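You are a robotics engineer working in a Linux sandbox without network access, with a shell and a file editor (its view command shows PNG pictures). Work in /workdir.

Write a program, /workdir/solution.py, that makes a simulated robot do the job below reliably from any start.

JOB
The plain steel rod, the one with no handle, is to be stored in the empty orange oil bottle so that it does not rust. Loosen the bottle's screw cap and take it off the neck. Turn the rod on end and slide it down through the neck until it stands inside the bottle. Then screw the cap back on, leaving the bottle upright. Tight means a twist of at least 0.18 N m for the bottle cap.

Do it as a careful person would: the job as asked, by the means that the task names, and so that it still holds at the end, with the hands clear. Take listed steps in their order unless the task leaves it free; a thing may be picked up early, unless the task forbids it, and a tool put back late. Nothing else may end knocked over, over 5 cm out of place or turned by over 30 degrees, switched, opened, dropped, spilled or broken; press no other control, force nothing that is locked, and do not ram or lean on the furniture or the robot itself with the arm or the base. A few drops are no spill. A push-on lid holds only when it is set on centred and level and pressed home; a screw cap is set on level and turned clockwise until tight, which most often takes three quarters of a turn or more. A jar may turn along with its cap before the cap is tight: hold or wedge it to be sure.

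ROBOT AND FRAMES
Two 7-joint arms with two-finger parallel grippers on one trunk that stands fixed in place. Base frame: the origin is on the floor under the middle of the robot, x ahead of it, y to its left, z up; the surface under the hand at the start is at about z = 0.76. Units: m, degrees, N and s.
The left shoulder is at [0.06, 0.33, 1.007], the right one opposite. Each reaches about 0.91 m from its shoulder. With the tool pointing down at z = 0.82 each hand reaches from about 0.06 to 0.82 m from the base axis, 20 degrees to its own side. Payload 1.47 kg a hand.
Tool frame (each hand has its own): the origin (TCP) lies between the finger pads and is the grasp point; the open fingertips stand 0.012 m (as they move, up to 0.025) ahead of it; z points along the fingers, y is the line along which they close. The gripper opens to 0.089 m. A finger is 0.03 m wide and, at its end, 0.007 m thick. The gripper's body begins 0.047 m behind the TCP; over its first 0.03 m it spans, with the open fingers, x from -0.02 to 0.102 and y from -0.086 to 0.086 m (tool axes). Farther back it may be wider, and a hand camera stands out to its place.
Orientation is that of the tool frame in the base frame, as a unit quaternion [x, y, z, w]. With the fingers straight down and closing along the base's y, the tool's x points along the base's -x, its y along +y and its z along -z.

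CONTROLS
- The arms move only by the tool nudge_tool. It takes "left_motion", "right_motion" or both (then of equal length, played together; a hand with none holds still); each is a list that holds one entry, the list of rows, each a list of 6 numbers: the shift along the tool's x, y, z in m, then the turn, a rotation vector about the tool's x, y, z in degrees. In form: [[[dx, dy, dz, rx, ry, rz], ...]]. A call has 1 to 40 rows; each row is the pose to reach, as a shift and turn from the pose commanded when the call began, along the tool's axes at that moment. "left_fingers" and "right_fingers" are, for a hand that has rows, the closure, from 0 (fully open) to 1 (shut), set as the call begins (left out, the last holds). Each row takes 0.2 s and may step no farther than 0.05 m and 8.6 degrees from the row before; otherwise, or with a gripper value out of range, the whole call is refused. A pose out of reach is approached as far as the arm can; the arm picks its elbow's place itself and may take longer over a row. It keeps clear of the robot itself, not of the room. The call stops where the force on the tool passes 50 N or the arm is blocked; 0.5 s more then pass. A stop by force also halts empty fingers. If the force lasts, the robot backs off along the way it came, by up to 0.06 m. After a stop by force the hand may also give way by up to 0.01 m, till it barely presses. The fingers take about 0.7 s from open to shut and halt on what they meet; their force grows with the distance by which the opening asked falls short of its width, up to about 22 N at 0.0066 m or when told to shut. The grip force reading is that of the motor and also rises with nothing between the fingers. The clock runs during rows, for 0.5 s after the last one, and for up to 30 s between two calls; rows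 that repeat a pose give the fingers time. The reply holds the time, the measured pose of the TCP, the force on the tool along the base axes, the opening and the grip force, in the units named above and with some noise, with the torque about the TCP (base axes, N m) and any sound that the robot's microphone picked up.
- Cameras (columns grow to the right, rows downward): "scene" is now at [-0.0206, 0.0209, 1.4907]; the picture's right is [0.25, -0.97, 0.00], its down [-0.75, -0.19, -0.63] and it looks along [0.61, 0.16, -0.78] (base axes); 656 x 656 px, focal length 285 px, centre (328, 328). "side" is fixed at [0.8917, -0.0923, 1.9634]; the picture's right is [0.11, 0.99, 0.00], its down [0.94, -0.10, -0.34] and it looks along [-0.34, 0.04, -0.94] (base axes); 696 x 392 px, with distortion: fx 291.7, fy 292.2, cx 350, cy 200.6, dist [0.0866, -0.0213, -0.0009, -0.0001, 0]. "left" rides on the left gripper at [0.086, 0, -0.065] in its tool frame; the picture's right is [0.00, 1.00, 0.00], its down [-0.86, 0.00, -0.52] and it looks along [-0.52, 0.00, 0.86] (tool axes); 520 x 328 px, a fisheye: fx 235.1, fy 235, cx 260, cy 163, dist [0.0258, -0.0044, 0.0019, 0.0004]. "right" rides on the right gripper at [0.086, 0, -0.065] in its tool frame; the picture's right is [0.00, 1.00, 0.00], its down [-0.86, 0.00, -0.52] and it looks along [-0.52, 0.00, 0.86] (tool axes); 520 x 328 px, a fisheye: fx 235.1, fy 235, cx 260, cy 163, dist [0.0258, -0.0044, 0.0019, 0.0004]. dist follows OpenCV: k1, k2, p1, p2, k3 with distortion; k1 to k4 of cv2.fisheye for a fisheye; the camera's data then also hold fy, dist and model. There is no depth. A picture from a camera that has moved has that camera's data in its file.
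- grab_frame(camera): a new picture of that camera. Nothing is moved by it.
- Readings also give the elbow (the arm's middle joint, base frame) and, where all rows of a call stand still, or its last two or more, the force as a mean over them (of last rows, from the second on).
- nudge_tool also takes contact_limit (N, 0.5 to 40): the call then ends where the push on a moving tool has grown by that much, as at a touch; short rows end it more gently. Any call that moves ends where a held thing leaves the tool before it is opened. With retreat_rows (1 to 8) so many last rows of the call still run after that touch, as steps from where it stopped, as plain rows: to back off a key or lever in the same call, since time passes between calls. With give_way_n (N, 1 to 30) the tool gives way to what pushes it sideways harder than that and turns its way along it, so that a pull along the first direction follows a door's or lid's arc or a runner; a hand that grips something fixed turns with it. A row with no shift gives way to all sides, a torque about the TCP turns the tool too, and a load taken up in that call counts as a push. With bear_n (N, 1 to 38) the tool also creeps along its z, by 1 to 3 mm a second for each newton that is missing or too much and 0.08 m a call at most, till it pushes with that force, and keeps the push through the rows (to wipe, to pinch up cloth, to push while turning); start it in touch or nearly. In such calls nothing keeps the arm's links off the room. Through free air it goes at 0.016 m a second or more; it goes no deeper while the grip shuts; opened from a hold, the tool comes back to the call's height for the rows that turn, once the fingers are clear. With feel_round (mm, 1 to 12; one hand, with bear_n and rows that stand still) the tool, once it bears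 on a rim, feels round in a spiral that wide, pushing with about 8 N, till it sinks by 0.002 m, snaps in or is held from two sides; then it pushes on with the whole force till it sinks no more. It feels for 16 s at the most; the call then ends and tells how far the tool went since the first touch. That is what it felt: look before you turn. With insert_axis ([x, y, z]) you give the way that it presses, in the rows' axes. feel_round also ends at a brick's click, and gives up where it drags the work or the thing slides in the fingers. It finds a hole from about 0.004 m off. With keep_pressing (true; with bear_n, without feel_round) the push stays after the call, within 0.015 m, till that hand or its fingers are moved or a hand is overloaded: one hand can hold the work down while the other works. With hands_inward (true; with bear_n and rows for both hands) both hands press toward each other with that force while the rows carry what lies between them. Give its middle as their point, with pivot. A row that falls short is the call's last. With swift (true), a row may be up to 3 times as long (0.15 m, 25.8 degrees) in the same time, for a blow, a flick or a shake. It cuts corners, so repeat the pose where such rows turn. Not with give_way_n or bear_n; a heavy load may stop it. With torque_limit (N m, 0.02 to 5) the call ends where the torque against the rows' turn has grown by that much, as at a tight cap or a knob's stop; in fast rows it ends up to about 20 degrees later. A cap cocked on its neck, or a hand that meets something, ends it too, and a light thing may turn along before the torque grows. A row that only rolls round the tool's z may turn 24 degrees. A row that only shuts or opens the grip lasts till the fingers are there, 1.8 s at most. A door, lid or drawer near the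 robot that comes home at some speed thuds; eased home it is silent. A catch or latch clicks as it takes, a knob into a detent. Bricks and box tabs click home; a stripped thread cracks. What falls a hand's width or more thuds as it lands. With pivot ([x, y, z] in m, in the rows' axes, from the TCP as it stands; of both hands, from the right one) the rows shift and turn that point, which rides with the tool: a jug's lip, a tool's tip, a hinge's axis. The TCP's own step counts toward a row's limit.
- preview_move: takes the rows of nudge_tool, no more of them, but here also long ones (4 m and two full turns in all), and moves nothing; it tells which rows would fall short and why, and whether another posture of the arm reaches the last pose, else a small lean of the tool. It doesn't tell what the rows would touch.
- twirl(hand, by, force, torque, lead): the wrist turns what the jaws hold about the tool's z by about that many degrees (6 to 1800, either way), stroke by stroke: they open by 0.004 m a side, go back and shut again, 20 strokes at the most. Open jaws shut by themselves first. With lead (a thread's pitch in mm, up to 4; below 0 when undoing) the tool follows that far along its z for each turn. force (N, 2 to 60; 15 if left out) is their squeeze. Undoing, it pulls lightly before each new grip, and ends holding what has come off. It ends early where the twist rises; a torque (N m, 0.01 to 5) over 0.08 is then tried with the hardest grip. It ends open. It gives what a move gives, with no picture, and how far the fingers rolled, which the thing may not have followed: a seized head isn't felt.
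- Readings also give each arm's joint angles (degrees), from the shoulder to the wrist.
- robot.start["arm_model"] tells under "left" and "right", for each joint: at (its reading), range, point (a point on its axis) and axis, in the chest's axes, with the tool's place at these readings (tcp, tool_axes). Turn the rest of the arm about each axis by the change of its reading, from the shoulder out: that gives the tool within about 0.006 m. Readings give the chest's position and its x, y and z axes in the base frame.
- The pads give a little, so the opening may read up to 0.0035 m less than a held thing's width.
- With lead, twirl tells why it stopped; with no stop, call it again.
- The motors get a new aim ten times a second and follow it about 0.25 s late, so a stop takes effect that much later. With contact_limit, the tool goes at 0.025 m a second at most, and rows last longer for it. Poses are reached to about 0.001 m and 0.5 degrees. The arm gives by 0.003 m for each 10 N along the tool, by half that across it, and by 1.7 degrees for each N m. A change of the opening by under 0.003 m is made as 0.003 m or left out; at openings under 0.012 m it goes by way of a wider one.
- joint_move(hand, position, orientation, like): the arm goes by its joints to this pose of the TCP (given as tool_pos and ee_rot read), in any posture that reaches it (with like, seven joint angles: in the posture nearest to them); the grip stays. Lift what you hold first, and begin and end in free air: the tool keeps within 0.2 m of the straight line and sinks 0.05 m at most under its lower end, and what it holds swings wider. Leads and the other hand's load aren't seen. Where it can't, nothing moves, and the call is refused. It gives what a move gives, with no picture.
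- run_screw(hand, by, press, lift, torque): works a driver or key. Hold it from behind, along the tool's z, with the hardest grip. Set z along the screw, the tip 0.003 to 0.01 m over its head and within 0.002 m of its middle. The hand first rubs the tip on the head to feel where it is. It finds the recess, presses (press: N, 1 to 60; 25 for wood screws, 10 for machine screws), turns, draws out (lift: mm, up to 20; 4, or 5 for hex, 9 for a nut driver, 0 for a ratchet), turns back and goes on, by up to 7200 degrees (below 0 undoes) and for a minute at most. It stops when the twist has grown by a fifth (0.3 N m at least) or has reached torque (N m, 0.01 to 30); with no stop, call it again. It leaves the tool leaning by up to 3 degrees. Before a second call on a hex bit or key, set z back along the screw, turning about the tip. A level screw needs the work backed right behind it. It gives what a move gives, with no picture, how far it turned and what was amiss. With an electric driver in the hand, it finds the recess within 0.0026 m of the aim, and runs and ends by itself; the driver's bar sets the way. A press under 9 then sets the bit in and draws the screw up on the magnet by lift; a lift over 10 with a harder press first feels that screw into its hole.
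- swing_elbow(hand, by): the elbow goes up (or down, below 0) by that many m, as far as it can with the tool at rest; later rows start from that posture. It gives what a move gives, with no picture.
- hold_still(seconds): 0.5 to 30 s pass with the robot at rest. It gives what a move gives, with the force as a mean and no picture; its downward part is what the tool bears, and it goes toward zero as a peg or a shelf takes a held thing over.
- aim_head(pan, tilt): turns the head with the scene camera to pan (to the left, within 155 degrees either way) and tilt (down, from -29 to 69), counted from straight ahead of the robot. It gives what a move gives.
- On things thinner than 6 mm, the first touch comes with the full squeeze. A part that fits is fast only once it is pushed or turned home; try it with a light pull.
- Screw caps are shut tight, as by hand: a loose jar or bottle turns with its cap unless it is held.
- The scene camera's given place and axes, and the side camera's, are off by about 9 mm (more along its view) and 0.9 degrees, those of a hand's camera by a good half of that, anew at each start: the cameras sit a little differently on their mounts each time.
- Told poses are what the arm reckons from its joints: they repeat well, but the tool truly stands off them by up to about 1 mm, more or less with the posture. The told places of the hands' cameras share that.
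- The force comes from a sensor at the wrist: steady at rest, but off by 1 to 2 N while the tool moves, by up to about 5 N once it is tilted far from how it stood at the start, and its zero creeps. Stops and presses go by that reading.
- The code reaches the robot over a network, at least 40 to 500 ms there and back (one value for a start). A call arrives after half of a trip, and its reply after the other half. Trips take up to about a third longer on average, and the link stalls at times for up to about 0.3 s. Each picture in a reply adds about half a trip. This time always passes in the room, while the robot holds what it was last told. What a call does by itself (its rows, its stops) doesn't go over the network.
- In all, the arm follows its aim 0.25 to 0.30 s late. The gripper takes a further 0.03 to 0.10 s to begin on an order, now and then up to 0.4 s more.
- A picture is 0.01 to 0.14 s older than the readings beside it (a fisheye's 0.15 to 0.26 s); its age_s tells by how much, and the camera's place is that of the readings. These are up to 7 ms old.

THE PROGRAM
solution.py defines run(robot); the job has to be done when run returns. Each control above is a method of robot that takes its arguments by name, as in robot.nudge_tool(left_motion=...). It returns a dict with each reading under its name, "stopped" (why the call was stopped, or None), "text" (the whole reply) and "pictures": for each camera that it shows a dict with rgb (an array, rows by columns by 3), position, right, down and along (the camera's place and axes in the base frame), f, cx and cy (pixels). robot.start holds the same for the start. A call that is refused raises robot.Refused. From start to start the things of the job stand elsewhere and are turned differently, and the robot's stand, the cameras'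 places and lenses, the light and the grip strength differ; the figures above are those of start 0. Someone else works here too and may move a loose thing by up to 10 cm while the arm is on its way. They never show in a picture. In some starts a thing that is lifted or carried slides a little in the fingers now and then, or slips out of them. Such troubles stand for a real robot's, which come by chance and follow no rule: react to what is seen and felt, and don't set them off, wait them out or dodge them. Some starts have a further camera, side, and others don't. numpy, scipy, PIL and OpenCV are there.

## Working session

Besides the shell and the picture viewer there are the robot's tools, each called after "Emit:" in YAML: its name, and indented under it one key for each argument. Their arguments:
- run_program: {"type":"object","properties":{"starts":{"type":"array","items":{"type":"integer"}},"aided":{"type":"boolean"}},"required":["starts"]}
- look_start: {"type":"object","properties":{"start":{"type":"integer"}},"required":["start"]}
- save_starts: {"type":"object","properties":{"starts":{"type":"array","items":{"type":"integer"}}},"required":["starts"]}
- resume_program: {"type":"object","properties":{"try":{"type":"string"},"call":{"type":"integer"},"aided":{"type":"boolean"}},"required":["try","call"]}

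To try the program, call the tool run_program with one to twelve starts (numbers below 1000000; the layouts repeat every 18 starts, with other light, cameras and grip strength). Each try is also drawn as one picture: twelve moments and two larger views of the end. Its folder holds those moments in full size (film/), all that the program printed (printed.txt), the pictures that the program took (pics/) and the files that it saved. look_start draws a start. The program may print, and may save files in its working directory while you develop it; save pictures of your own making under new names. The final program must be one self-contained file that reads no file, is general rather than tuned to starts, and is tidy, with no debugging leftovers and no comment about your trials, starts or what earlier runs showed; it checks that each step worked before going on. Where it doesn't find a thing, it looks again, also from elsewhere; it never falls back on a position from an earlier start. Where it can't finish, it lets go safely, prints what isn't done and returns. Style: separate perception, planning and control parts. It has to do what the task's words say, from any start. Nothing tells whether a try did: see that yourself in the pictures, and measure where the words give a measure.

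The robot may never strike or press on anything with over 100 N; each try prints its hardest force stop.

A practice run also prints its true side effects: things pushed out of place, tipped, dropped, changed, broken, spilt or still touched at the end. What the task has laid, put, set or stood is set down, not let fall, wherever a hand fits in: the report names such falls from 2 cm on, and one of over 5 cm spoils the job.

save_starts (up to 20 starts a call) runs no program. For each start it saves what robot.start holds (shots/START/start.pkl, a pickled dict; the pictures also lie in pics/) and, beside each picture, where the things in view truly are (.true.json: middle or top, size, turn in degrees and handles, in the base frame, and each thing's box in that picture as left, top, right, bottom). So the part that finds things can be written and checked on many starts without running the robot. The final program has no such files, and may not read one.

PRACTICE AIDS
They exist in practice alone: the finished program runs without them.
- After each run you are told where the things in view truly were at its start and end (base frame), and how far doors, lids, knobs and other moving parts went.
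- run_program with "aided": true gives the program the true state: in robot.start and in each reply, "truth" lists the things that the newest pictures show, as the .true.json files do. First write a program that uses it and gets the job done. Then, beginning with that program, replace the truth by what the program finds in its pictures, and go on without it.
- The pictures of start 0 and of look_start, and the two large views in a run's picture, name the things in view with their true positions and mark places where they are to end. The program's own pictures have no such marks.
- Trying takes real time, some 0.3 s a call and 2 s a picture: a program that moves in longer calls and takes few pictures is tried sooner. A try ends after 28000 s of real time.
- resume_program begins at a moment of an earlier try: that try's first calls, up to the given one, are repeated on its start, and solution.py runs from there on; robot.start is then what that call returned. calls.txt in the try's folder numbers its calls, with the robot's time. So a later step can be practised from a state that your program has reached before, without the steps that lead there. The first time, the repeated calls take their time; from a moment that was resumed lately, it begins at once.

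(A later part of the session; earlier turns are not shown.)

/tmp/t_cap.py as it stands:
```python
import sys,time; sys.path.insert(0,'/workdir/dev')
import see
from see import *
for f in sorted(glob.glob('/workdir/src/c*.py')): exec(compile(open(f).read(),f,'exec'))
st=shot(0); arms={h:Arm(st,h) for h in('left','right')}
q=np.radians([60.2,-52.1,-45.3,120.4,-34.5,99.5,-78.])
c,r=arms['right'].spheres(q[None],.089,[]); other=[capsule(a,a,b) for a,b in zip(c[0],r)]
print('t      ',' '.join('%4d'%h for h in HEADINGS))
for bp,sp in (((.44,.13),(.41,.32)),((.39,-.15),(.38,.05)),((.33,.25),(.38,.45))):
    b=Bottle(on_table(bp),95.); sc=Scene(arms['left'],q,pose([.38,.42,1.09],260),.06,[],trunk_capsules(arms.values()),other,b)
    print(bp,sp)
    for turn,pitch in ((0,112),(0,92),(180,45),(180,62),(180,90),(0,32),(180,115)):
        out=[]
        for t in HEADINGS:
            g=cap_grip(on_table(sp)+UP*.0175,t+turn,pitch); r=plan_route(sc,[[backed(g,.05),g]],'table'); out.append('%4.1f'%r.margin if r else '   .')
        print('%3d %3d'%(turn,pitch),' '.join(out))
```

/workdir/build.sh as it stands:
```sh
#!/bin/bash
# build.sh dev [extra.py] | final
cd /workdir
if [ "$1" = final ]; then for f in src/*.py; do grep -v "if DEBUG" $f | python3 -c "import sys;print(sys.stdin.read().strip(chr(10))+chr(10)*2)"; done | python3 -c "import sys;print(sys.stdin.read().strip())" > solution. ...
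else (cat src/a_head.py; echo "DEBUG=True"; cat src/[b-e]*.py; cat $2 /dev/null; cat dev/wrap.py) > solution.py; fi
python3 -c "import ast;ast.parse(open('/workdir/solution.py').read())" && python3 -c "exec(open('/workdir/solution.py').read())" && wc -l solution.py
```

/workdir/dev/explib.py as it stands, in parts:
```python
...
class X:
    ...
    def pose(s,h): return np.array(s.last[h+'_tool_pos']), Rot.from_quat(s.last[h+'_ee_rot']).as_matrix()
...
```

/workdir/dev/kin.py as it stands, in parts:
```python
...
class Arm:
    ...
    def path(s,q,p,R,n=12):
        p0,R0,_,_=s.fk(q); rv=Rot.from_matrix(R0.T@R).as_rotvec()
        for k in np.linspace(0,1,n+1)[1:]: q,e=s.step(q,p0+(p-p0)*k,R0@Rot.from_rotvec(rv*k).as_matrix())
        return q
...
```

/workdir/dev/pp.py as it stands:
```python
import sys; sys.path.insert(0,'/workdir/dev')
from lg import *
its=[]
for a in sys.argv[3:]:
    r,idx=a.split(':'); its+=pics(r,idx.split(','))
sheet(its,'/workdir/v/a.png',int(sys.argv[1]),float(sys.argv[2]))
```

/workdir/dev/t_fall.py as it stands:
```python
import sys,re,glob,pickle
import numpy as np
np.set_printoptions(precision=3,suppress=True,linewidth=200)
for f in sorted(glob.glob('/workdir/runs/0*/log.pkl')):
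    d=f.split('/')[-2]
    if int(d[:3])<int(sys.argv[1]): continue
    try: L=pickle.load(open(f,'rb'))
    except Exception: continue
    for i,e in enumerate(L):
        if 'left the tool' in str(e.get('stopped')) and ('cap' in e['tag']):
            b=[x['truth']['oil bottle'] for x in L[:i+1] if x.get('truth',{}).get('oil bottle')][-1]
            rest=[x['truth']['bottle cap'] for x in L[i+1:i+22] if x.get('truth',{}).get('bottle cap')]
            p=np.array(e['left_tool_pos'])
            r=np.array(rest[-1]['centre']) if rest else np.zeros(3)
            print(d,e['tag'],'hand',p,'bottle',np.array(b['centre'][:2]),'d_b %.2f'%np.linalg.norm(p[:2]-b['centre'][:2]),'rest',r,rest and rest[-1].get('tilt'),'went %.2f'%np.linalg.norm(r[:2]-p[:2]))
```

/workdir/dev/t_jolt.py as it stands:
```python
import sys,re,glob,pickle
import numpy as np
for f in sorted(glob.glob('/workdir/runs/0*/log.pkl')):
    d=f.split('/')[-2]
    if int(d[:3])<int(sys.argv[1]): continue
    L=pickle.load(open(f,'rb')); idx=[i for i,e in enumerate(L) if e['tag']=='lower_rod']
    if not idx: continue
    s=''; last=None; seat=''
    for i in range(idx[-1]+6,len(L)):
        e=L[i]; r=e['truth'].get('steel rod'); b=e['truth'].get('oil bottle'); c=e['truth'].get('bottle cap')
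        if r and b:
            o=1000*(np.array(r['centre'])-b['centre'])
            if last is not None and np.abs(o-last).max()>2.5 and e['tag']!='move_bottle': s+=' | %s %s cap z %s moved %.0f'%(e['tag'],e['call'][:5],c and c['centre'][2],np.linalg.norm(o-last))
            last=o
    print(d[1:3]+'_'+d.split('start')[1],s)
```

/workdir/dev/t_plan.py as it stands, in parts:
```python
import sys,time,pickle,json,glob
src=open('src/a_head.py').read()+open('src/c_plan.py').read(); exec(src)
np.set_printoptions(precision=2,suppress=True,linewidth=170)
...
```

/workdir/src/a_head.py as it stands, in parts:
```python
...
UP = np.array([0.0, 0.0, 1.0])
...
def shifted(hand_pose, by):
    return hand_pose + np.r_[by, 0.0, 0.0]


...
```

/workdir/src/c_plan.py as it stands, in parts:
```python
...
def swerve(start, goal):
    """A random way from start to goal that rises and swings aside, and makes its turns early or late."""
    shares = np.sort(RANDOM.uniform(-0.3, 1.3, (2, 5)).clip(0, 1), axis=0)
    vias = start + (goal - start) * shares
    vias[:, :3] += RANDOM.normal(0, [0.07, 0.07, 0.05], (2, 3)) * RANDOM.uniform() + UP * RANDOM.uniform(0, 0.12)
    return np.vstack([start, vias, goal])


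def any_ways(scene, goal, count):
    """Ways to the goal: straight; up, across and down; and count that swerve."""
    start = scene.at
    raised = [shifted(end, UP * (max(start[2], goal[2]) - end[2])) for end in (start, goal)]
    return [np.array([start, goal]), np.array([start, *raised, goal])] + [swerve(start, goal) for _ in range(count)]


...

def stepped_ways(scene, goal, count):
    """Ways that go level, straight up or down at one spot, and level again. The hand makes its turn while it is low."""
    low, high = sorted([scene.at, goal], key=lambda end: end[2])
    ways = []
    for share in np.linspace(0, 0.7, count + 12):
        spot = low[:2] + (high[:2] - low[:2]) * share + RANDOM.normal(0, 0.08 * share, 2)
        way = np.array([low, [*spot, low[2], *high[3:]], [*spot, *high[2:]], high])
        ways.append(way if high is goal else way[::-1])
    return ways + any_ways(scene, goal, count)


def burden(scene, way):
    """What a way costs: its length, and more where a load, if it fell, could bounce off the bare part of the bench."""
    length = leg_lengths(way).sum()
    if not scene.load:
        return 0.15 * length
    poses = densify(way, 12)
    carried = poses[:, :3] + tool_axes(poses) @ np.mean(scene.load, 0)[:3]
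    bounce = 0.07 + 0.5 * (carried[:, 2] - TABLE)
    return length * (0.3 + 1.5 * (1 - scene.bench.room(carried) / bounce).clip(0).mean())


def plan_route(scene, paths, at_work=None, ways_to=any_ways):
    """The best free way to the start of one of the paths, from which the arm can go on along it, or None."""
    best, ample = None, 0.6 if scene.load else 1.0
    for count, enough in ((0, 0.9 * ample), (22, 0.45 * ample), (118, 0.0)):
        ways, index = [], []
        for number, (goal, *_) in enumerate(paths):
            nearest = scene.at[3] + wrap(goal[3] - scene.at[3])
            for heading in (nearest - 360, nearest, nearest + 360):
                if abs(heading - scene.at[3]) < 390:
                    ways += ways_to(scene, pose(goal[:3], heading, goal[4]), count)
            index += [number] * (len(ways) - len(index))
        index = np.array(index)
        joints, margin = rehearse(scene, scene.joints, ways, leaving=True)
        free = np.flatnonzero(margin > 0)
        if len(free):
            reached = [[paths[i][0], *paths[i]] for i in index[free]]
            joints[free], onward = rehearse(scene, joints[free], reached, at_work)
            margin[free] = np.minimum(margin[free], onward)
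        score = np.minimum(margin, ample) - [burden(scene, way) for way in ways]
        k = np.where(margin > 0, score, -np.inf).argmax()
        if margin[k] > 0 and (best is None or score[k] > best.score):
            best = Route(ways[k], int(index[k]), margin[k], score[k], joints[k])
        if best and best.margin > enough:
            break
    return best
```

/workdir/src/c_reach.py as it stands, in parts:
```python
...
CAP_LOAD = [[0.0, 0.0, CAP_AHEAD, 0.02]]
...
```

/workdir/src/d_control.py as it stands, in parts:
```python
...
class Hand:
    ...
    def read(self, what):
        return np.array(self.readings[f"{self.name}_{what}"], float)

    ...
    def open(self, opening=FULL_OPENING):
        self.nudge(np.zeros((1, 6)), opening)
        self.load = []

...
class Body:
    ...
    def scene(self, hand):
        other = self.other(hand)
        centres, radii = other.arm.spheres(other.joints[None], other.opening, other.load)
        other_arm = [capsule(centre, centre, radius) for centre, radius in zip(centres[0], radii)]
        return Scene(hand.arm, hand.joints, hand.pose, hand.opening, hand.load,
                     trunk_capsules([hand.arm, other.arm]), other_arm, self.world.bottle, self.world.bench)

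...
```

```bash
cd /workdir && cat > /tmp/e.py <<'E'
import sys,re; sys.path.insert(0,'dev'); from sub import sub
s=open('src/c_plan.py').read()
a=s.index('def stepped_ways'); b=s.index('def burden')
open('src/c_plan.py','w').write(s[:a]+s[b:])
sub('c_plan.py','''    """Ways to the goal: straight; up, across and down; and count that swerve."""
    start = scene.at
    raised = [shifted(end, UP * (max(start[2], goal[2]) - end[2])) for end in (start, goal)]
    return [np.array([start, goal]), np.array([start, *raised, goal])] + [swerve(start, goal) for _ in range(count)]
''','''    """Ways to the goal: straight; up, across and down; with a load also one that turns last; and count that swerve."""
    start = scene.at
    raised = [shifted(end, UP * (max(start[2], goal[2]) - end[2])) for end in (start, goal)]
    ways = [np.array([start, goal]), np.array([start, *raised, goal])]
    if scene.load:
        ways.append(np.array([start, *(pose(via[:3], *start[3:]) for via in (*raised, goal)), goal]))
    return ways + [swerve(start, goal) for _ in range(count)]
''')
sub('c_plan.py','''    best, ample = None, 0.6 if scene.load else 1.0''','''    best, ample = None, 0.35 if scene.load is CAP_LOAD else 0.6 if scene.load else 1.0''')
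E
python3 /tmp/e.py; python3 dev/t_cap.py any_ways v | grep -v "seat_cap m"
```

```text
21_108 set_cap_down m 0.38 len 1.94 loss 0.034 0.1s [[0.31, 0.21, 1.03, -170.24], [0.31, 0.21, 1.03, -170.24], [0.36, 0.4, 1.03, -170.24], [0.36, 0.4, 0.83, -170.24], [0.36, 0.4, 0.83, -480.0]]
21_110 set_cap_down m 0.32 len 0.39 loss 0.015 0.2s [[0.39, 0.08, 1.03, 109.95], [0.39, 0.08, 1.03, 109.95], [0.38, 0.27, 1.03, 120.0], [0.38, 0.27, 0.83, 120.0]]
21_112 set_cap_down m 0.32 len 0.38 loss 0.020 0.2s [[0.35, -0.05, 1.03, 100.23], [0.35, -0.05, 1.03, 100.23], [0.38, 0.13, 1.03, 90.0], [0.38, 0.13, 0.83, 90.0]]
21_115 set_cap_down m 0.32 len 0.39 loss 0.016 0.2s [[0.39, -0.15, 1.03, 127.02], [0.39, -0.15, 1.03, 127.02], [0.38, 0.04, 1.03, 90.0], [0.38, 0.04, 0.83, 90.0]]
22_113 set_cap_down m 0.32 len 0.39 loss 0.016 0.2s [[0.44, 0.27, 1.03, 140.01], [0.44, 0.27, 1.03, 140.01], [0.36, 0.44, 1.03, 120.0], [0.36, 0.44, 0.83, 120.0]]
22_114 set_cap_down m 0.27 len 0.35 loss 0.002 0.8s [[0.47, -0.03, 1.03, 144.62], [0.48, -0.03, 1.06, 137.64], [0.41, 0.11, 0.9, 120.0], [0.36, 0.12, 0.83, 120.0]]
22_116 set_cap_down m 0.32 len 0.36 loss 0.033 0.2s [[0.28, -0.05, 1.03, 89.68], [0.28, -0.05, 1.03, 89.68], [0.37, 0.09, 1.03, 60.0], [0.37, 0.09, 0.83, 60.0]]
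22_117 set_cap_down m 0.45 len 0.40 loss 0.029 0.2s [[0.32, 0.22, 1.03, 9.76], [0.32, 0.22, 1.03, 9.76], [0.38, 0.41, 1.03, 30.0], [0.38, 0.41, 0.83, 30.0]]
23_15 set_cap_down m 0.32 len 0.39 loss 0.016 0.2s [[0.39, 0.03, 1.03, 109.79], [0.39, 0.03, 1.03, 109.79], [0.38, 0.22, 1.03, 120.0], [0.38, 0.22, 0.83, 120.0]]
23_17 set_cap_down m 0.34 len 1.80 loss 0.023 0.1s [[0.33, 0.2, 1.03, -169.79], [0.33, 0.2, 1.03, -169.79], [0.38, 0.39, 1.03, -169.79], [0.38, 0.39, 0.83, -169.79], [0.38, 0.39, 0.83, -450.0]]
29_216 set_cap_down m 0.35 len 1.84 loss 0.030 0.1s [[0.31, 0.21, 1.03, -161.47], [0.31, 0.21, 1.03, -161.47], [0.37, 0.4, 1.03, -161.47], [0.37, 0.4, 0.83, -161.47], [0.37, 0.4, 0.83, -450.0]]
29_219 set_cap_down m 0.35 len 0.34 loss 0.012 1.2s [[0.44, 0.13, 1.03, 119.84], [0.39, 0.13, 1.04, 119.84], [0.35, 0.28, 0.9, 90.0], [0.36, 0.31, 0.83, 90.0]]
29_222 set_cap_down m 0.23 len 0.41 loss 0.008 1.0s [[0.47, -0.03, 1.03, 144.25], [0.39, 0.07, 1.02, 133.73], [0.38, 0.09, 0.88, 90.0], [0.36, 0.12, 0.83, 90.0]]
29_224 set_cap_down m 0.41 len 0.34 loss 0.022 1.1s [[0.28, -0.05, 1.03, 90.16], [0.32, -0.05, 1.05, 97.35], [0.38, -0.03, 1.01, 98.5], [0.36, 0.1, 0.83, 120.0]]
{'set_cap_down': np.float64(0.0196), 'seat_cap': np.float64(0.0232)}
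```

```bash
cd /workdir && ./build.sh dev
```

```text
1879 solution.py
```

Emit:
run_program:
  starts: [227,228,229,230,231,232,233,1008,1018,17]
  aided: true

```text
start 227: the program ran to its end; ended at 531 s after 224 calls; force stops 0; side effects: none; picture: runs/031_start227/film.png
truly, at the start (base frame, m): oil bottle middle [0.327, 0.056, 0.865], turned -111.0 degrees; steel rod middle [0.329, -0.165, 0.765], turned 46.0 degrees; tool stand middle [0.956, -0.199, 0.786], turned 90.0 degrees; bottle cap middle [0.327, 0.056, 0.964], turned -111.0 degrees
truly, at the end (base frame, m): oil bottle middle [0.332, 0.054, 0.865], turned -111.0 degrees; steel rod middle [0.332, 0.051, 0.85], turned 148.0 degrees; tool stand middle [0.956, -0.199, 0.786], turned 90.0 degrees; insulating tape middle [0.555, 0.42, 0.769], turned 90.0 degrees; spirit pad tin middle [0.562, 0.335, 0.769], turned 90.0 degrees; bottle cap middle [0.332, 0.054, 0.964], turned -63.0 degrees; red meter lead middle [0.67, -0.335, 0.773]; tape roll middle [0.66, 0.285, 0.783], turned 90.0 degrees; black meter lead middle [0.649, -0.266, 0.773]
truly, parts that move: carton flap turns from 0 (shut) to 150 (open) degrees: -0 at the start, -0 to -0 on the way, -0 at the end
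The rod is in the bottle, and the cap is tight.

start 228: the program ran to its end; ended at 490 s after 224 calls; force stops 0; side effects: none; picture: runs/031_start228/film.png
truly, at the start (base frame, m): oil bottle middle [0.321, 0.054, 0.865], turned -3.0 degrees; steel rod middle [0.368, -0.26, 0.765], turned 117.0 degrees; tool stand middle [1.052, -0.339, 0.786], turned 102.0 degrees; bottle cap middle [0.321, 0.054, 0.964], turned -3.0 degrees; green battery middle [0.58, -0.148, 0.775], turned 95.0 degrees
truly, at the end (base frame, m): oil bottle middle [0.325, 0.055, 0.865], turned -3.0 degrees; steel rod middle [0.336, 0.055, 0.85], turned -179.0 degrees; tool stand middle [1.052, -0.339, 0.786], turned 102.0 degrees; insulating tape middle [0.555, 0.32, 0.769], turned 90.0 degrees; bottle cap middle [0.325, 0.055, 0.964], turned -4.0 degrees; spirit pad tin middle [0.562, 0.235, 0.769], turned 90.0 degrees; black meter lead middle [0.649, -0.366, 0.773]; red meter lead middle [0.67, -0.435, 0.773]; fan rotor middle [0.696, 0.406, 0.777], turned 155.0 degrees
truly, parts that move: iron mains switch turns from -12 (shut) to 12 (open) degrees: -12 at the start, -12 to -12 on the way, -12 at the end; meter power key slides from 0 (shut) to 2 (open) mm: -0 at the start, -0 to -0 on the way, -0 at the end
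The rod is in the bottle, and the cap is tight.

start 229: the program ran to its end; ended at 410 s after 187 calls; force stops 0; side effects: none; picture: runs/031_start229/film.png
truly, at the start (base frame, m): oil bottle middle [0.279, 0.142, 0.865], turned 115.0 degrees; steel rod middle [0.291, -0.201, 0.765], turned -109.0 degrees; tool stand middle [0.906, -0.249, 0.786], turned 90.0 degrees; bottle cap middle [0.279, 0.142, 0.964], turned 115.0 degrees; green battery middle [0.53, -0.099, 0.775], turned 95.0 degrees; spirit pad tin middle [0.512, 0.285, 0.769], turned 90.0 degrees
truly, at the end (base frame, m): oil bottle middle [0.28, 0.143, 0.865], turned 115.0 degrees; steel rod middle [0.281, 0.131, 0.85], turned 114.0 degrees; tool stand middle [0.906, -0.249, 0.786], turned 90.0 degrees; bottle cap middle [0.28, 0.143, 0.964], turned 165.0 degrees; insulating tape middle [0.505, 0.37, 0.769], turned 90.0 degrees; spirit pad tin middle [0.512, 0.285, 0.769], turned 90.0 degrees; black meter lead middle [0.599, -0.316, 0.773]; red meter lead middle [0.62, -0.385, 0.773]; fan rotor middle [0.646, 0.456, 0.777], turned 155.0 degrees; tape roll middle [0.61, 0.235, 0.783], turned 90.0 degrees; black meter plug middle [0.704, -0.354, 0.807], turned -72.0 degrees; red meter plug middle [0.712, -0.379, 0.807], turned -72.0 degrees
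truly, parts that move: iron mains switch turns from -12 (shut) to 12 (open) degrees: -12 at the start, -12 to -12 on the way, -12 at the end; carton flap turns from 0 (shut) to 150 (open) degrees: -0 at the start, -0 to -0 on the way, -0 at the end; meter power key slides from 0 (shut) to 2 (open) mm: -0 at the start, -0 to -0 on the way, -0 at the end
The rod is in the bottle, and the cap is tight.

start 230: the program ran to its end; ended at 1144 s after 544 calls; force stops 0; side effects: none; picture: runs/031_start230/film.png
truly, at the start (base frame, m): oil bottle middle [0.386, 0.162, 0.865], turned 29.0 degrees; steel rod middle [0.353, -0.244, 0.765], turned 118.0 degrees; tool stand middle [0.986, -0.289, 0.786], turned 123.0 degrees; bottle cap middle [0.386, 0.162, 0.964], turned 29.0 degrees; green battery middle [0.53, -0.149, 0.775], turned 95.0 degrees; spirit pad tin middle [0.512, 0.235, 0.769], turned 90.0 degrees
truly, at the end (base frame, m): oil bottle middle [0.388, 0.166, 0.865], turned 34.0 degrees; steel rod middle [0.386, 0.165, 0.85], turned -53.0 degrees; tool stand middle [0.986, -0.289, 0.786], turned 123.0 degrees; bottle cap middle [0.388, 0.166, 0.964], turned 33.0 degrees; insulating tape middle [0.505, 0.32, 0.769], turned 90.0 degrees; black meter lead middle [0.599, -0.366, 0.773]; spirit pad tin middle [0.512, 0.235, 0.769], turned 90.0 degrees; red meter lead middle [0.62, -0.435, 0.773]; fan rotor middle [0.646, 0.406, 0.777], turned 155.0 degrees; black meter plug middle [0.704, -0.404, 0.807], turned -72.0 degrees; red meter plug middle [0.712, -0.429, 0.807], turned -72.0 degrees; green battery middle [0.53, -0.149, 0.775], turned 95.0 degrees; tape roll middle [0.61, 0.185, 0.783], turned 90.0 degrees
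truly, parts that move: iron mains switch turns from -12 (shut) to 12 (open) degrees: -12 at the start, -12 to -12 on the way, -12 at the end; meter power key slides from 0 (shut) to 2 (open) mm: -0 at the start, -0 to -0 on the way, -0 at the end
While trying to put the rod in: what the right hand held has slipped out.
While trying to put the rod in: the right hand has no free way.
While trying to put the rod in: what the right hand held has slipped out.
While trying to screw the cap back on: what the left hand held has slipped out.
While trying to screw the cap back on: what the left hand held has slipped out.
The rod is in the bottle, and the cap is tight.

start 231: the program ran to its end; ended at 440 s after 196 calls; force stops 0; side effects: none; picture: runs/031_start231/film.png
truly, at the start (base frame, m): oil bottle middle [0.389, 0.027, 0.865], turned -93.0 degrees; steel rod middle [0.441, -0.189, 0.765], turned 100.0 degrees; tool stand middle [1.007, -0.299, 0.786], turned 90.0 degrees; bottle cap middle [0.389, 0.027, 0.964], turned -93.0 degrees
truly, at the end (base frame, m): oil bottle middle [0.39, 0.028, 0.865], turned -93.0 degrees; steel rod middle [0.393, 0.016, 0.85], turned 100.0 degrees; tool stand middle [1.007, -0.299, 0.786], turned 90.0 degrees; insulating tape middle [0.605, 0.32, 0.769], turned 90.0 degrees; bottle cap middle [0.39, 0.028, 0.964], turned -45.0 degrees; spirit pad tin middle [0.612, 0.235, 0.769], turned 90.0 degrees
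truly, parts that move: iron mains switch turns from -12 (shut) to 12 (open) degrees: -12 at the start, -12 to -12 on the way, -12 at the end
The rod is in the bottle, and the cap is tight.

start 232: the program ran to its end; ended at 498 s after 207 calls; force stops 0; side effects: none; picture: runs/031_start232/film.png
truly, at the start (base frame, m): oil bottle middle [0.37, 0.11, 0.865], turned -89.0 degrees; steel rod middle [0.352, -0.161, 0.765], turned 151.0 degrees; tool stand middle [0.907, -0.299, 0.786], turned 90.0 degrees; bottle cap middle [0.37, 0.11, 0.964], turned -89.0 degrees; green battery middle [0.53, -0.148, 0.775], turned 95.0 degrees
truly, at the end (base frame, m): oil bottle middle [0.371, 0.11, 0.865], turned -89.0 degrees; steel rod middle [0.375, 0.123, 0.85], turned -102.0 degrees; tool stand middle [0.907, -0.299, 0.786], turned 90.0 degrees; bottle cap middle [0.371, 0.11, 0.964], turned 60.0 degrees; insulating tape middle [0.505, 0.32, 0.769], turned 90.0 degrees; black meter lead middle [0.599, -0.366, 0.773]; spirit pad tin middle [0.512, 0.235, 0.769], turned 90.0 degrees; red meter lead middle [0.62, -0.435, 0.773]; fan rotor middle [0.646, 0.406, 0.777], turned 155.0 degrees; black meter plug middle [0.704, -0.404, 0.807], turned -72.0 degrees; red meter plug middle [0.712, -0.429, 0.807], turned -72.0 degrees; green battery middle [0.53, -0.148, 0.775], turned 95.0 degrees; iron mains switch middle [0.655, 0.602, 0.794], turned to -12.0 degrees (shut -12.0, open 12.0); tape roll middle [0.61, 0.185, 0.783], turned 90.0 degrees
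truly, parts that move: iron mains switch turns from -12 (shut) to 12 (open) degrees: -12 at the start, -12 to -12 on the way, -12 at the end; meter power key slides from 0 (shut) to 2 (open) mm: -0 at the start, -0 to -0 on the way, -0 at the end
The rod is in the bottle, and the cap is tight.

start 233: the program ran to its end; ended at 625 s after 286 calls; force stops 0; side effects: none; picture: runs/031_start233/film.png
truly, at the start (base frame, m): oil bottle middle [0.33, 0.198, 0.865], turned -111.0 degrees; steel rod middle [0.4, -0.206, 0.765], turned 61.0 degrees; tool stand middle [0.957, -0.249, 0.786], turned 90.0 degrees; bottle cap middle [0.33, 0.198, 0.964], turned -111.0 degrees; spirit pad tin middle [0.562, 0.285, 0.769], turned 90.0 degrees
truly, at the end (base frame, m): oil bottle middle [0.332, 0.201, 0.865], turned -111.0 degrees; steel rod middle [0.333, 0.201, 0.851], turned 59.0 degrees; tool stand middle [0.957, -0.249, 0.786], turned 90.0 degrees; bottle cap middle [0.332, 0.201, 0.964], turned 137.0 degrees; insulating tape middle [0.555, 0.37, 0.769], turned 90.0 degrees; spirit pad tin middle [0.562, 0.285, 0.769], turned 90.0 degrees; black meter lead middle [0.649, -0.316, 0.773]; red meter lead middle [0.67, -0.385, 0.773]; fan rotor middle [0.696, 0.456, 0.777], turned 155.0 degrees
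truly, parts that move: iron mains switch turns from -12 (shut) to 12 (open) degrees: -12 at the start, -12 to -12 on the way, -12 at the end; carton flap turns from 0 (shut) to 150 (open) degrees: -0 at the start, -0 to -0 on the way, -0 at the end
While trying to take the cap off: what the left hand held has slipped out.
While trying to put the rod in: what the right hand held has slipped out.
While trying to put the rod in: what the right hand held has slipped out.
The rod is in the bottle, and the cap is tight.

start 1008: the program ran to its end; ended at 867 s after 409 calls; force stops 0; side effects: none; picture: runs/031_start1008/film.png
truly, at the start (base frame, m): oil bottle middle [0.308, 0.209, 0.865], turned -113.0 degrees; steel rod middle [0.388, -0.064, 0.765], turned -17.0 degrees; bottle orange top [0.308, 0.209, 0.764], turned -113.0 degrees; tool stand middle [0.956, -0.249, 0.786], turned 90.0 degrees; bottle cap middle [0.308, 0.209, 0.964], turned -113.0 degrees; black meter lead middle [0.649, -0.316, 0.773]; red meter lead middle [0.67, -0.385, 0.773]; green battery middle [0.58, -0.099, 0.775], turned 95.0 degrees; insulating tape middle [0.555, 0.37, 0.769], turned 90.0 degrees
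truly, at the end (base frame, m): oil bottle middle [0.309, 0.211, 0.865], turned -115.0 degrees; steel rod middle [0.306, 0.197, 0.85], turned -96.0 degrees; tool stand middle [0.956, -0.249, 0.786], turned 90.0 degrees; bottle cap middle [0.309, 0.211, 0.964], turned 35.0 degrees; insulating tape middle [0.555, 0.37, 0.769], turned 90.0 degrees; spirit pad tin middle [0.562, 0.285, 0.769], turned 90.0 degrees; black meter lead middle [0.649, -0.316, 0.773]; red meter lead middle [0.67, -0.385, 0.773]; fan rotor middle [0.696, 0.456, 0.777], turned 155.0 degrees
truly, parts that move: iron mains switch turns from -12 (shut) to 12 (open) degrees: -12 at the start, -12 to -12 on the way, -12 at the end; carton flap turns from 0 (shut) to 150 (open) degrees: -0 at the start, -0 to -0 on the way, -0 at the end
While trying to take the cap off: what the left hand held has slipped out.
While trying to put the rod in: what the right hand held has slipped out.
While trying to put the rod in: what the right hand held has slipped out.
While trying to screw the cap back on: what the left hand held has slipped out.
While trying to screw the cap back on: what the left hand held has slipped out.
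The rod is in the bottle, and the cap is tight.

start 1018: the program ran to its end; ended at 529 s after 228 calls; force stops 0; side effects: none; picture: runs/031_start1018/film.png
truly, at the start (base frame, m): oil bottle middle [0.332, 0.145, 0.865], turned 11.0 degrees; steel rod middle [0.482, -0.055, 0.765], turned -8.0 degrees; tool stand middle [0.957, -0.299, 0.786], turned 90.0 degrees; bottle cap middle [0.332, 0.145, 0.964], turned 11.0 degrees; spirit pad tin middle [0.562, 0.235, 0.769], turned 90.0 degrees; insulating tape middle [0.555, 0.32, 0.769], turned 90.0 degrees; tape roll middle [0.66, 0.185, 0.783], turned 90.0 degrees
truly, at the end (base frame, m): oil bottle middle [0.332, 0.147, 0.865], turned 11.0 degrees; steel rod middle [0.319, 0.145, 0.85], turned 26.0 degrees; tool stand middle [0.957, -0.299, 0.786], turned 90.0 degrees; bottle cap middle [0.332, 0.147, 0.964], turned 70.0 degrees; insulating tape middle [0.555, 0.32, 0.769], turned 90.0 degrees; spirit pad tin middle [0.562, 0.235, 0.769], turned 90.0 degrees; black meter lead middle [0.649, -0.366, 0.773]; red meter lead middle [0.67, -0.435, 0.773]; fan rotor middle [0.696, 0.406, 0.777], turned 155.0 degrees
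truly, parts that move: iron mains switch turns from -12 (shut) to 12 (open) degrees: -12 at the start, -12 to -12 on the way, -12 at the end; meter power key slides from 0 (shut) to 2 (open) mm: -0 at the start, -0 to -0 on the way, -0 at the end
The rod is in the bottle, and the cap is tight.

start 17: the program ran to its end; ended at 797 s after 360 calls; force stops 0; side effects: none; picture: runs/031_start17/film.png
truly, at the start (base frame, m): oil bottle middle [0.33, 0.198, 0.865], turned -111.0 degrees; steel rod middle [0.4, -0.206, 0.765], turned 61.0 degrees; tool stand middle [0.956, -0.249, 0.786], turned 90.0 degrees; bottle cap middle [0.33, 0.198, 0.964], turned -111.0 degrees; green battery middle [0.58, -0.099, 0.775], turned 95.0 degrees; spirit pad tin middle [0.562, 0.285, 0.769], turned 90.0 degrees; insulating tape middle [0.555, 0.37, 0.769], turned 90.0 degrees; yellow screwdriver middle [0.65, -0.024, 0.767], turned 102.0 degrees
truly, at the end (base frame, m): oil bottle middle [0.33, 0.199, 0.865], turned -111.0 degrees; steel rod middle [0.335, 0.21, 0.85], turned -129.0 degrees; tool stand middle [0.956, -0.249, 0.786], turned 90.0 degrees; bottle cap middle [0.33, 0.199, 0.964], turned -42.0 degrees; insulating tape middle [0.555, 0.37, 0.769], turned 90.0 degrees; spirit pad tin middle [0.562, 0.285, 0.769], turned 90.0 degrees; black meter lead middle [0.649, -0.316, 0.773]; red meter lead middle [0.67, -0.385, 0.773]; fan rotor middle [0.696, 0.456, 0.777], turned 155.0 degrees
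truly, parts that move: iron mains switch turns from -12 (shut) to 12 (open) degrees: -12 at the start, -12 to -12 on the way, -12 at the end; carton flap turns from 0 (shut) to 150 (open) degrees: -0 at the start, -0 to -0 on the way, -0 at the end
While trying to put the rod in: what the right hand held has slipped out.
While trying to screw the cap back on: what the left hand held has slipped out.
While trying to screw the cap back on: what the left hand held has slipped out.
The rod is in the bottle, and the cap is tight.
```

```bash
cd /workdir; python3 dev/t_fall.py 31; python3 dev/t_seat2.py 31; python3 dev/t_jolt.py 31; for f in runs/031_*/log.txt; do awk '/seat_cap$/{p=1;n=0} p&&/feel left/{n++} /release_top/{if(p){printf "%d ",n;p=0}}' $f; done; echo; grep -B12 -A12 "no free way" runs/031_start230/log.txt | cut -c1-260
```

```text
031_start1008 set_cap_down hand [0.38  0.398 0.831] bottle [0.308 0.209] d_b 0.20 rest [0.386 0.324 0.77 ] 180 went 0.07
031_start1008 take_cap hand [0.393 0.323 0.831] bottle [0.308 0.209] d_b 0.14 rest [0.413 0.326 0.77 ] 180 went 0.02
031_start1008 set_cap_down hand [0.369 0.404 0.825] bottle [0.308 0.209] d_b 0.20 rest [0.328 0.468 0.77 ] 180 went 0.08
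031_start17 seat_cap hand [0.379 0.387 0.914] bottle [0.329 0.199] d_b 0.19 rest [0.379 0.387 0.77 ] 0 went 0.00
031_start17 seat_cap hand [0.378 0.387 0.972] bottle [0.33  0.199] d_b 0.19 rest [0.42  0.33  0.778] 90 went 0.07
031_start230 seat_cap hand [0.33  0.354 0.928] bottle [0.388 0.165] d_b 0.20 rest [0.374 0.428 0.77 ] 0 went 0.09
031_start230 seat_cap hand [0.384 0.227 1.041] bottle [0.388 0.165] d_b 0.06 rest [0.44  0.296 0.77 ] 0 went 0.09
031_start233 set_cap_down hand [0.38  0.388 0.832] bottle [0.331 0.198] d_b 0.20 rest [0.379 0.39  0.77 ] 0 went 0.00
031_start1008 true in tool [-0.1 -0.2 16.5] est x 0.0 z 17.5 share 0.68 mouth err [-0.3 -0.1] land [-0.2  0.5] hd -90
031_start1018 true in tool [-0.1  0.2 16.6] est x 0.0 z 17.2 share 0.73 mouth err [ 0.6 -0.9] land [-0.4 -0.4] hd -30
031_start17 true in tool [-0.1 -0.3 17.2] est x 0.0 z 18.1 share 0.96 mouth err [0.5 0.5] land [0.3 0.8] hd -150
031_start227 true in tool [-0.1  0.1 17.2] est x 0.0 z 17.1 share 0.98 mouth err [0.1 0.5] land [0. 0.] hd -90
031_start228 true in tool [ 0.5 -0.7 16.7] est x 0.0 z 17.4 share 0.75 mouth err [-0.5  1. ] land [-0.1 -0.2] hd -30
031_start229 true in tool [ 0.3 -0.4 16.9] est x 0.0 z 17.9 share 1.00 mouth err [ 0.6 -0.5] land [ 1.  -1.5] hd -120
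031_start230 true in tool [ 0.4  0.2 16.9] est x 0.0 z 17.1 share 0.93 mouth err [ 0.3 -0.6] land [ 0.7 -0.6] hd 60
031_start231 true in tool [ 0.3  1.  16.9] est x 0.0 z 16.3 share 0.92 mouth err [ 0.2 -0.8] land [0.9 0.5] hd -60
031_start232 true in tool [ 0.6  0.2 18. ] est x 0.0 z 18.0 share 0.70 mouth err [-0.1 -0.9] land [1.7 0.3] hd -90
031_start233 true in tool [-0.2 -0.6 16.9] est x 0.0 z 17.6 share 0.81 mouth err [0.6 0.1] land [ 0.4 -1.1] hd -30
true x,y est mouth x,y land x,y
[ 0.2 -0.   0.   0.2 -0.2  0.4 -0.2] [0.3 0.5 0.  0.4 0.6 0.6 0.7]
ignoring est 0.36695395042888274 0.36996121728980297 with 0.36695395042888274 0.36996121728980297 nan
31_1008  | hold_bottle nudge cap z 0.77 moved 5
31_1018  | hold_bottle nudge cap z 0.77 moved 4 | grip_top nudge cap z 0.964 moved 4
31_17 
31_227 
31_228 
31_229 
31_230 
31_231 
31_232 
31_233 
1 4 2 1 3 2 1 1 1 1 
[462]      #216 find_rod: NONE | score 0.44 
[474]      #222 find_rod: NONE | score 0.34 
[480]      #225 find_rod: NONE | score 0.44 
[486]      #228 find_rod: NONE | score 0.34 
[491]      #231 find_rod: NONE | score 0.40 
[522]      #239 find_rod: at [[0.425, -0.059], [0.339, 0.091]] err along 37.4 across 12.5 turn -165.0 | score 0.63 ends 0.94 widths 7.3 12.9 
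[522] #239 choose_rod_grip
[530]      #243 best_rod_end: 0 | 
[541]      #247 find_rod: at [[0.275, 0.194], [0.364, 0.046]] err along -78.9 across -20.9 turn 16.0 | score 0.51 ends 1.14 widths 13.9 9.0 
[541] #247 choose_rod_grip
[543]      #248 best_rod_end: 1 | 
[543]      #248 plan_route: NONE | 
[543] FAIL in reach_over_rod the right hand has no free way | cap {'centre': [0.331, 0.354, 0.77], 'yaw': -135.0, 'tilt': 0, 'foot_top_z': [0.76, 0.78], 'seen': 543.4} rod {'centre': [0.36, 0.049, 0.846], 'yaw': -75.0, 'tilt': 90, 'foot_top_z': [0.76, 0.933], 
[543] #248 let_go
[566] #257 store_rod
[572]      #261 refind_bottle: at [0.385 0.163] h-41 err [-0.5 -0.5] 0.0 | again 0.98 
[579]      #267 align: [-0.      0.0017  0.0056 -0.0239  0.0017  0.0015] | align 1.00 
[579] #267 take_rod
[579] #267 approach_rod
[579] #267 reach_over_rod
[587]      #271 find_rod: NONE | score 0.49 
[600]      #276 find_rod: at [[0.335, 0.087], [0.431, -0.057]] err along 39.1 across 13.2 turn 18.7 | score 0.61 ends 1.36 widths 14.3 10.5 
[600] #276 choose_rod_grip
[607]      #279 best_rod_end: 1 | 
[618]      #283 find_rod: at [[0.297, 0.147], [0.39, 0.002]] err along -28.8 across -9.2 turn 17.7 | score 0.62 ends 0.73 widths 12.8 8.9 
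numpy/lib/_function_base_impl.py:3065: RuntimeWarning: invalid value encountered in divide
  c /= stddev[:, None]
numpy/lib/_function_base_impl.py:3066: RuntimeWarning: invalid value encountered in divide
  c /= stddev[None, :]
```

```bash
cd /workdir && awk '/store_rod/{p=1} p{print} /close_bottle/{exit}' runs/031_start230/log.txt | sed "s/| cap {[^}]*}//" | cut -c1-230 | head -90; python3 dev/pp.py 3 0.8 31_230:216,222,239,247,271,283
```

```text
[198] #104 store_rod
[200]      #107 refind_bottle: at [0.385 0.163] h-42 err [-0.8 -0.3] -0.6 | again 0.95 
[211]      #113 align: [-0.0017  0.0009  0.006  -0.0248  0.0043  0.0076] | align 1.00 
[211] #113 take_rod
[211] #113 approach_rod
[211] #113 reach_over_rod
[216]      #117 find_rod: at [[0.393, -0.321], [0.313, -0.168]] err along -0.2 across 0.0 turn -0.3 | score 1.00 ends 1.61 widths 9.1 12.2 
[216] #117 choose_rod_grip
[220]      #118 best_rod_end: 0 | 
[232]      #122 find_rod: at [[0.393, -0.321], [0.314, -0.167]] err along -0.2 across -0.7 turn -0.8 | score 1.00 ends 1.92 widths 8.6 11.0 
[237]      #125 find_rod: NONE | score 0.34 
[240] #127 reach_over_rod
[252]      #131 find_rod: at [[0.341, -0.276], [0.265, -0.121]] err along -0.7 across -0.5 turn -0.8 | score 0.99 ends 1.79 widths 8.8 11.9 
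[252] #131 choose_rod_grip
[255]      #132 best_rod_end: 0 | 
[268]      #136 find_rod: at [[0.342, -0.275], [0.265, -0.12]] err along -0.2 across -1.3 turn -0.5 | score 1.00 ends 1.79 widths 8.6 11.0 
[272]      #139 find_rod: at [[0.339, -0.273], [0.263, -0.118]] err along 2.6 across -0.3 turn -1.0 | score 0.99 ends 1.46 widths 9.6 11.4 
[276]      feel right True short by [ 0.5 -0.3  4.3] [0.3 0.3 0.8]
[279]      shut right 0.0099 27.6
[282]      #143 plan_route: margin 0.60 len 1.48 [[0.34, -0.27, 0.85, -63.34, 90.07], [0.37, -0.24, 0.85, -43.15, 87.62], [0.39, -0.2, 0.86, -22.96, 85.17], [0.4, -0.15, 0.86, -2.77, 82.72], [0.4, -0.11, 0.87, 17.41, 80.27], [0.38
[302]    reply nudge_tool ['heard: thud', 'stopped in row 23 (right hand): the held thing left the tool; the commanded pose is now the measured']
[302] FAIL in store_rod what the right hand held has slipped out  rod {'centre': [0.36, 0.049, 0.847], 'yaw': 59.0, 'tilt': 91, 'foot_top_z': [0.76, 0.933], 'seen': 302.1}
[302] #146 let_go
[319] #154 store_rod
[323]      #157 refind_bottle: at [0.385 0.163] h-41 err [-0.7 -0.3] 0.1 | again 0.97 
[329]      #162 align: [-0.0002  0.002   0.0061 -0.0236  0.0015  0.0011] | align 1.00 
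[329] #162 take_rod
[329] #162 approach_rod
[329] #162 reach_over_rod
[337]      #166 find_rod: NONE | score 0.33 
[350]      #172 find_rod: NONE | score 0.40 
[363]      #178 find_rod: NONE | score 0.35 
[370]      #181 find_rod: NONE | score 0.40 
[376]      #184 find_rod: NONE | score 0.41 
[382]      #188 find_rod: NONE | score 0.40 
[412]      #195 find_rod: at [[0.425, -0.06], [0.34, 0.09]] err along 38.8 across 12.9 turn -165.5 | score 0.59 ends 0.93 widths 6.5 13.0 
[412] #195 choose_rod_grip
[419]      #198 best_rod_end: 0 | 
[430]      #202 find_rod: at [[0.309, 0.139], [0.395, -0.011]] err along -16.7 across -4.1 turn 15.0 | score 0.52 ends 1.24 widths 12.0 7.9 
[430] #202 choose_rod_grip
[432]      #203 best_rod_end: 1 | 
[435]      #206 find_rod: NONE | score 0.42 
[448]      #210 find_rod: NONE | score 0.41 
[462]      #216 find_rod: NONE | score 0.44 
[474]      #222 find_rod: NONE | score 0.34 
[480]      #225 find_rod: NONE | score 0.44 
[486]      #228 find_rod: NONE | score 0.34 
[491]      #231 find_rod: NONE | score 0.40 
[522]      #239 find_rod: at [[0.425, -0.059], [0.339, 0.091]] err along 37.4 across 12.5 turn -165.0 | score 0.63 ends 0.94 widths 7.3 12.9 
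[522] #239 choose_rod_grip
[530]      #243 best_rod_end: 0 | 
[541]      #247 find_rod: at [[0.275, 0.194], [0.364, 0.046]] err along -78.9 across -20.9 turn 16.0 | score 0.51 ends 1.14 widths 13.9 9.0 
[541] #247 choose_rod_grip
[543]      #248 best_rod_end: 1 | 
[543]      #248 plan_route: NONE | 
[543] FAIL in reach_over_rod the right hand has no free way  rod {'centre': [0.36, 0.049, 0.846], 'yaw': -75.0, 'tilt': 90, 'foot_top_z': [0.76, 0.933], 'seen': 543.4}
[543] #248 let_go
[566] #257 store_rod
[572]      #261 refind_bottle: at [0.385 0.163] h-41 err [-0.5 -0.5] 0.0 | again 0.98 
[579]      #267 align: [-0.      0.0017  0.0056 -0.0239  0.0017  0.0015] | align 1.00 
[579] #267 take_rod
[579] #267 approach_rod
[579] #267 reach_over_rod
[587]      #271 find_rod: NONE | score 0.49 
[600]      #276 find_rod: at [[0.335, 0.087], [0.431, -0.057]] err along 39.1 across 13.2 turn 18.7 | score 0.61 ends 1.36 widths 14.3 10.5 
[600] #276 choose_rod_grip
[607]      #279 best_rod_end: 1 | 
[618]      #283 find_rod: at [[0.297, 0.147], [0.39, 0.002]] err along -28.8 across -9.2 turn 17.7 | score 0.62 ends 0.73 widths 12.8 8.9 
[618] #283 choose_rod_grip
[620]      #284 best_rod_end: 1 | 
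[624]      #288 find_rod: at [[0.317, 0.105], [0.214, 0.244]] err along -145.6 across -59.2 turn -158.5 | score 0.68 ends 0.41 widths 6.6 8.6 
[624] #288 choose_rod_grip
[626]      #289 best_rod_end: 1 | 
[626]      #289 plan_route: margin 0.27 len 0.92 [[0.36, 0.05, 0.91, -57.23, 89.79], [0.37, 0.08, 0.99, -30.65, 89.85], [0.17, 0.11, 0.97, 86.94, 89.96], [0.25, 0.2, 0.9, 126.5, 90.0]] | 
[639]      #293 find_rod: NONE | score 0.26 
[654]      #300 find_rod: at [[0.321, 0.005], [0.48, 0.071]] err along -1.7 across -0.4 turn -179.2 | score 0.63 ends 1.36 widths 8.1 10.6 
[654] #300 choose_rod_grip
[662]      #303 best_rod_end: 0 | 
[674]      #308 find_rod: at [[0.48, 0.07], [0.32, 0.004]] err along -0.9 across 0.4 turn 0.2 | score 1.00 ends 1.57 widths 11.1 9.8 
[678]      #311 find_rod: at [[0.482, 0.072], [0.323, 0.005]] err along -3.9 across -0.2 turn 0.7 | score 0.96 ends 1.65 widths 10.9 10.8 
[683]      feel right True short by [0.3 0.1 3.9] [ 0.1 -0.7  0.7]
[685]      shut right 0.0077 27.3
[687]    reply nudge_tool ['stopped in row 7 (right hand): the held thing left the tool; the commanded pose is now the measured ']
[687] FAIL in take_rod what the right hand held has slipped out  rod {'centre': [0.398, 0.035, 0.765], 'yaw': -158.0, 'tilt': 90, 'foot_top_z': [0.759, 0.771], 'seen': 687.0}
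[687] #315 let_go
[704] #323 store_rod
[708]      #326 refind_bottle: at [0.387 0.165] h-36 err [-0.7 -0.2] 0.5 | again 0.97 
[714]      #330 align: [ 0.0026  0.0027  0.0061 -0.023  -0.0018  0.0009] | align 1.00 
[714] #330 take_rod
[714] #330 approach_rod
```

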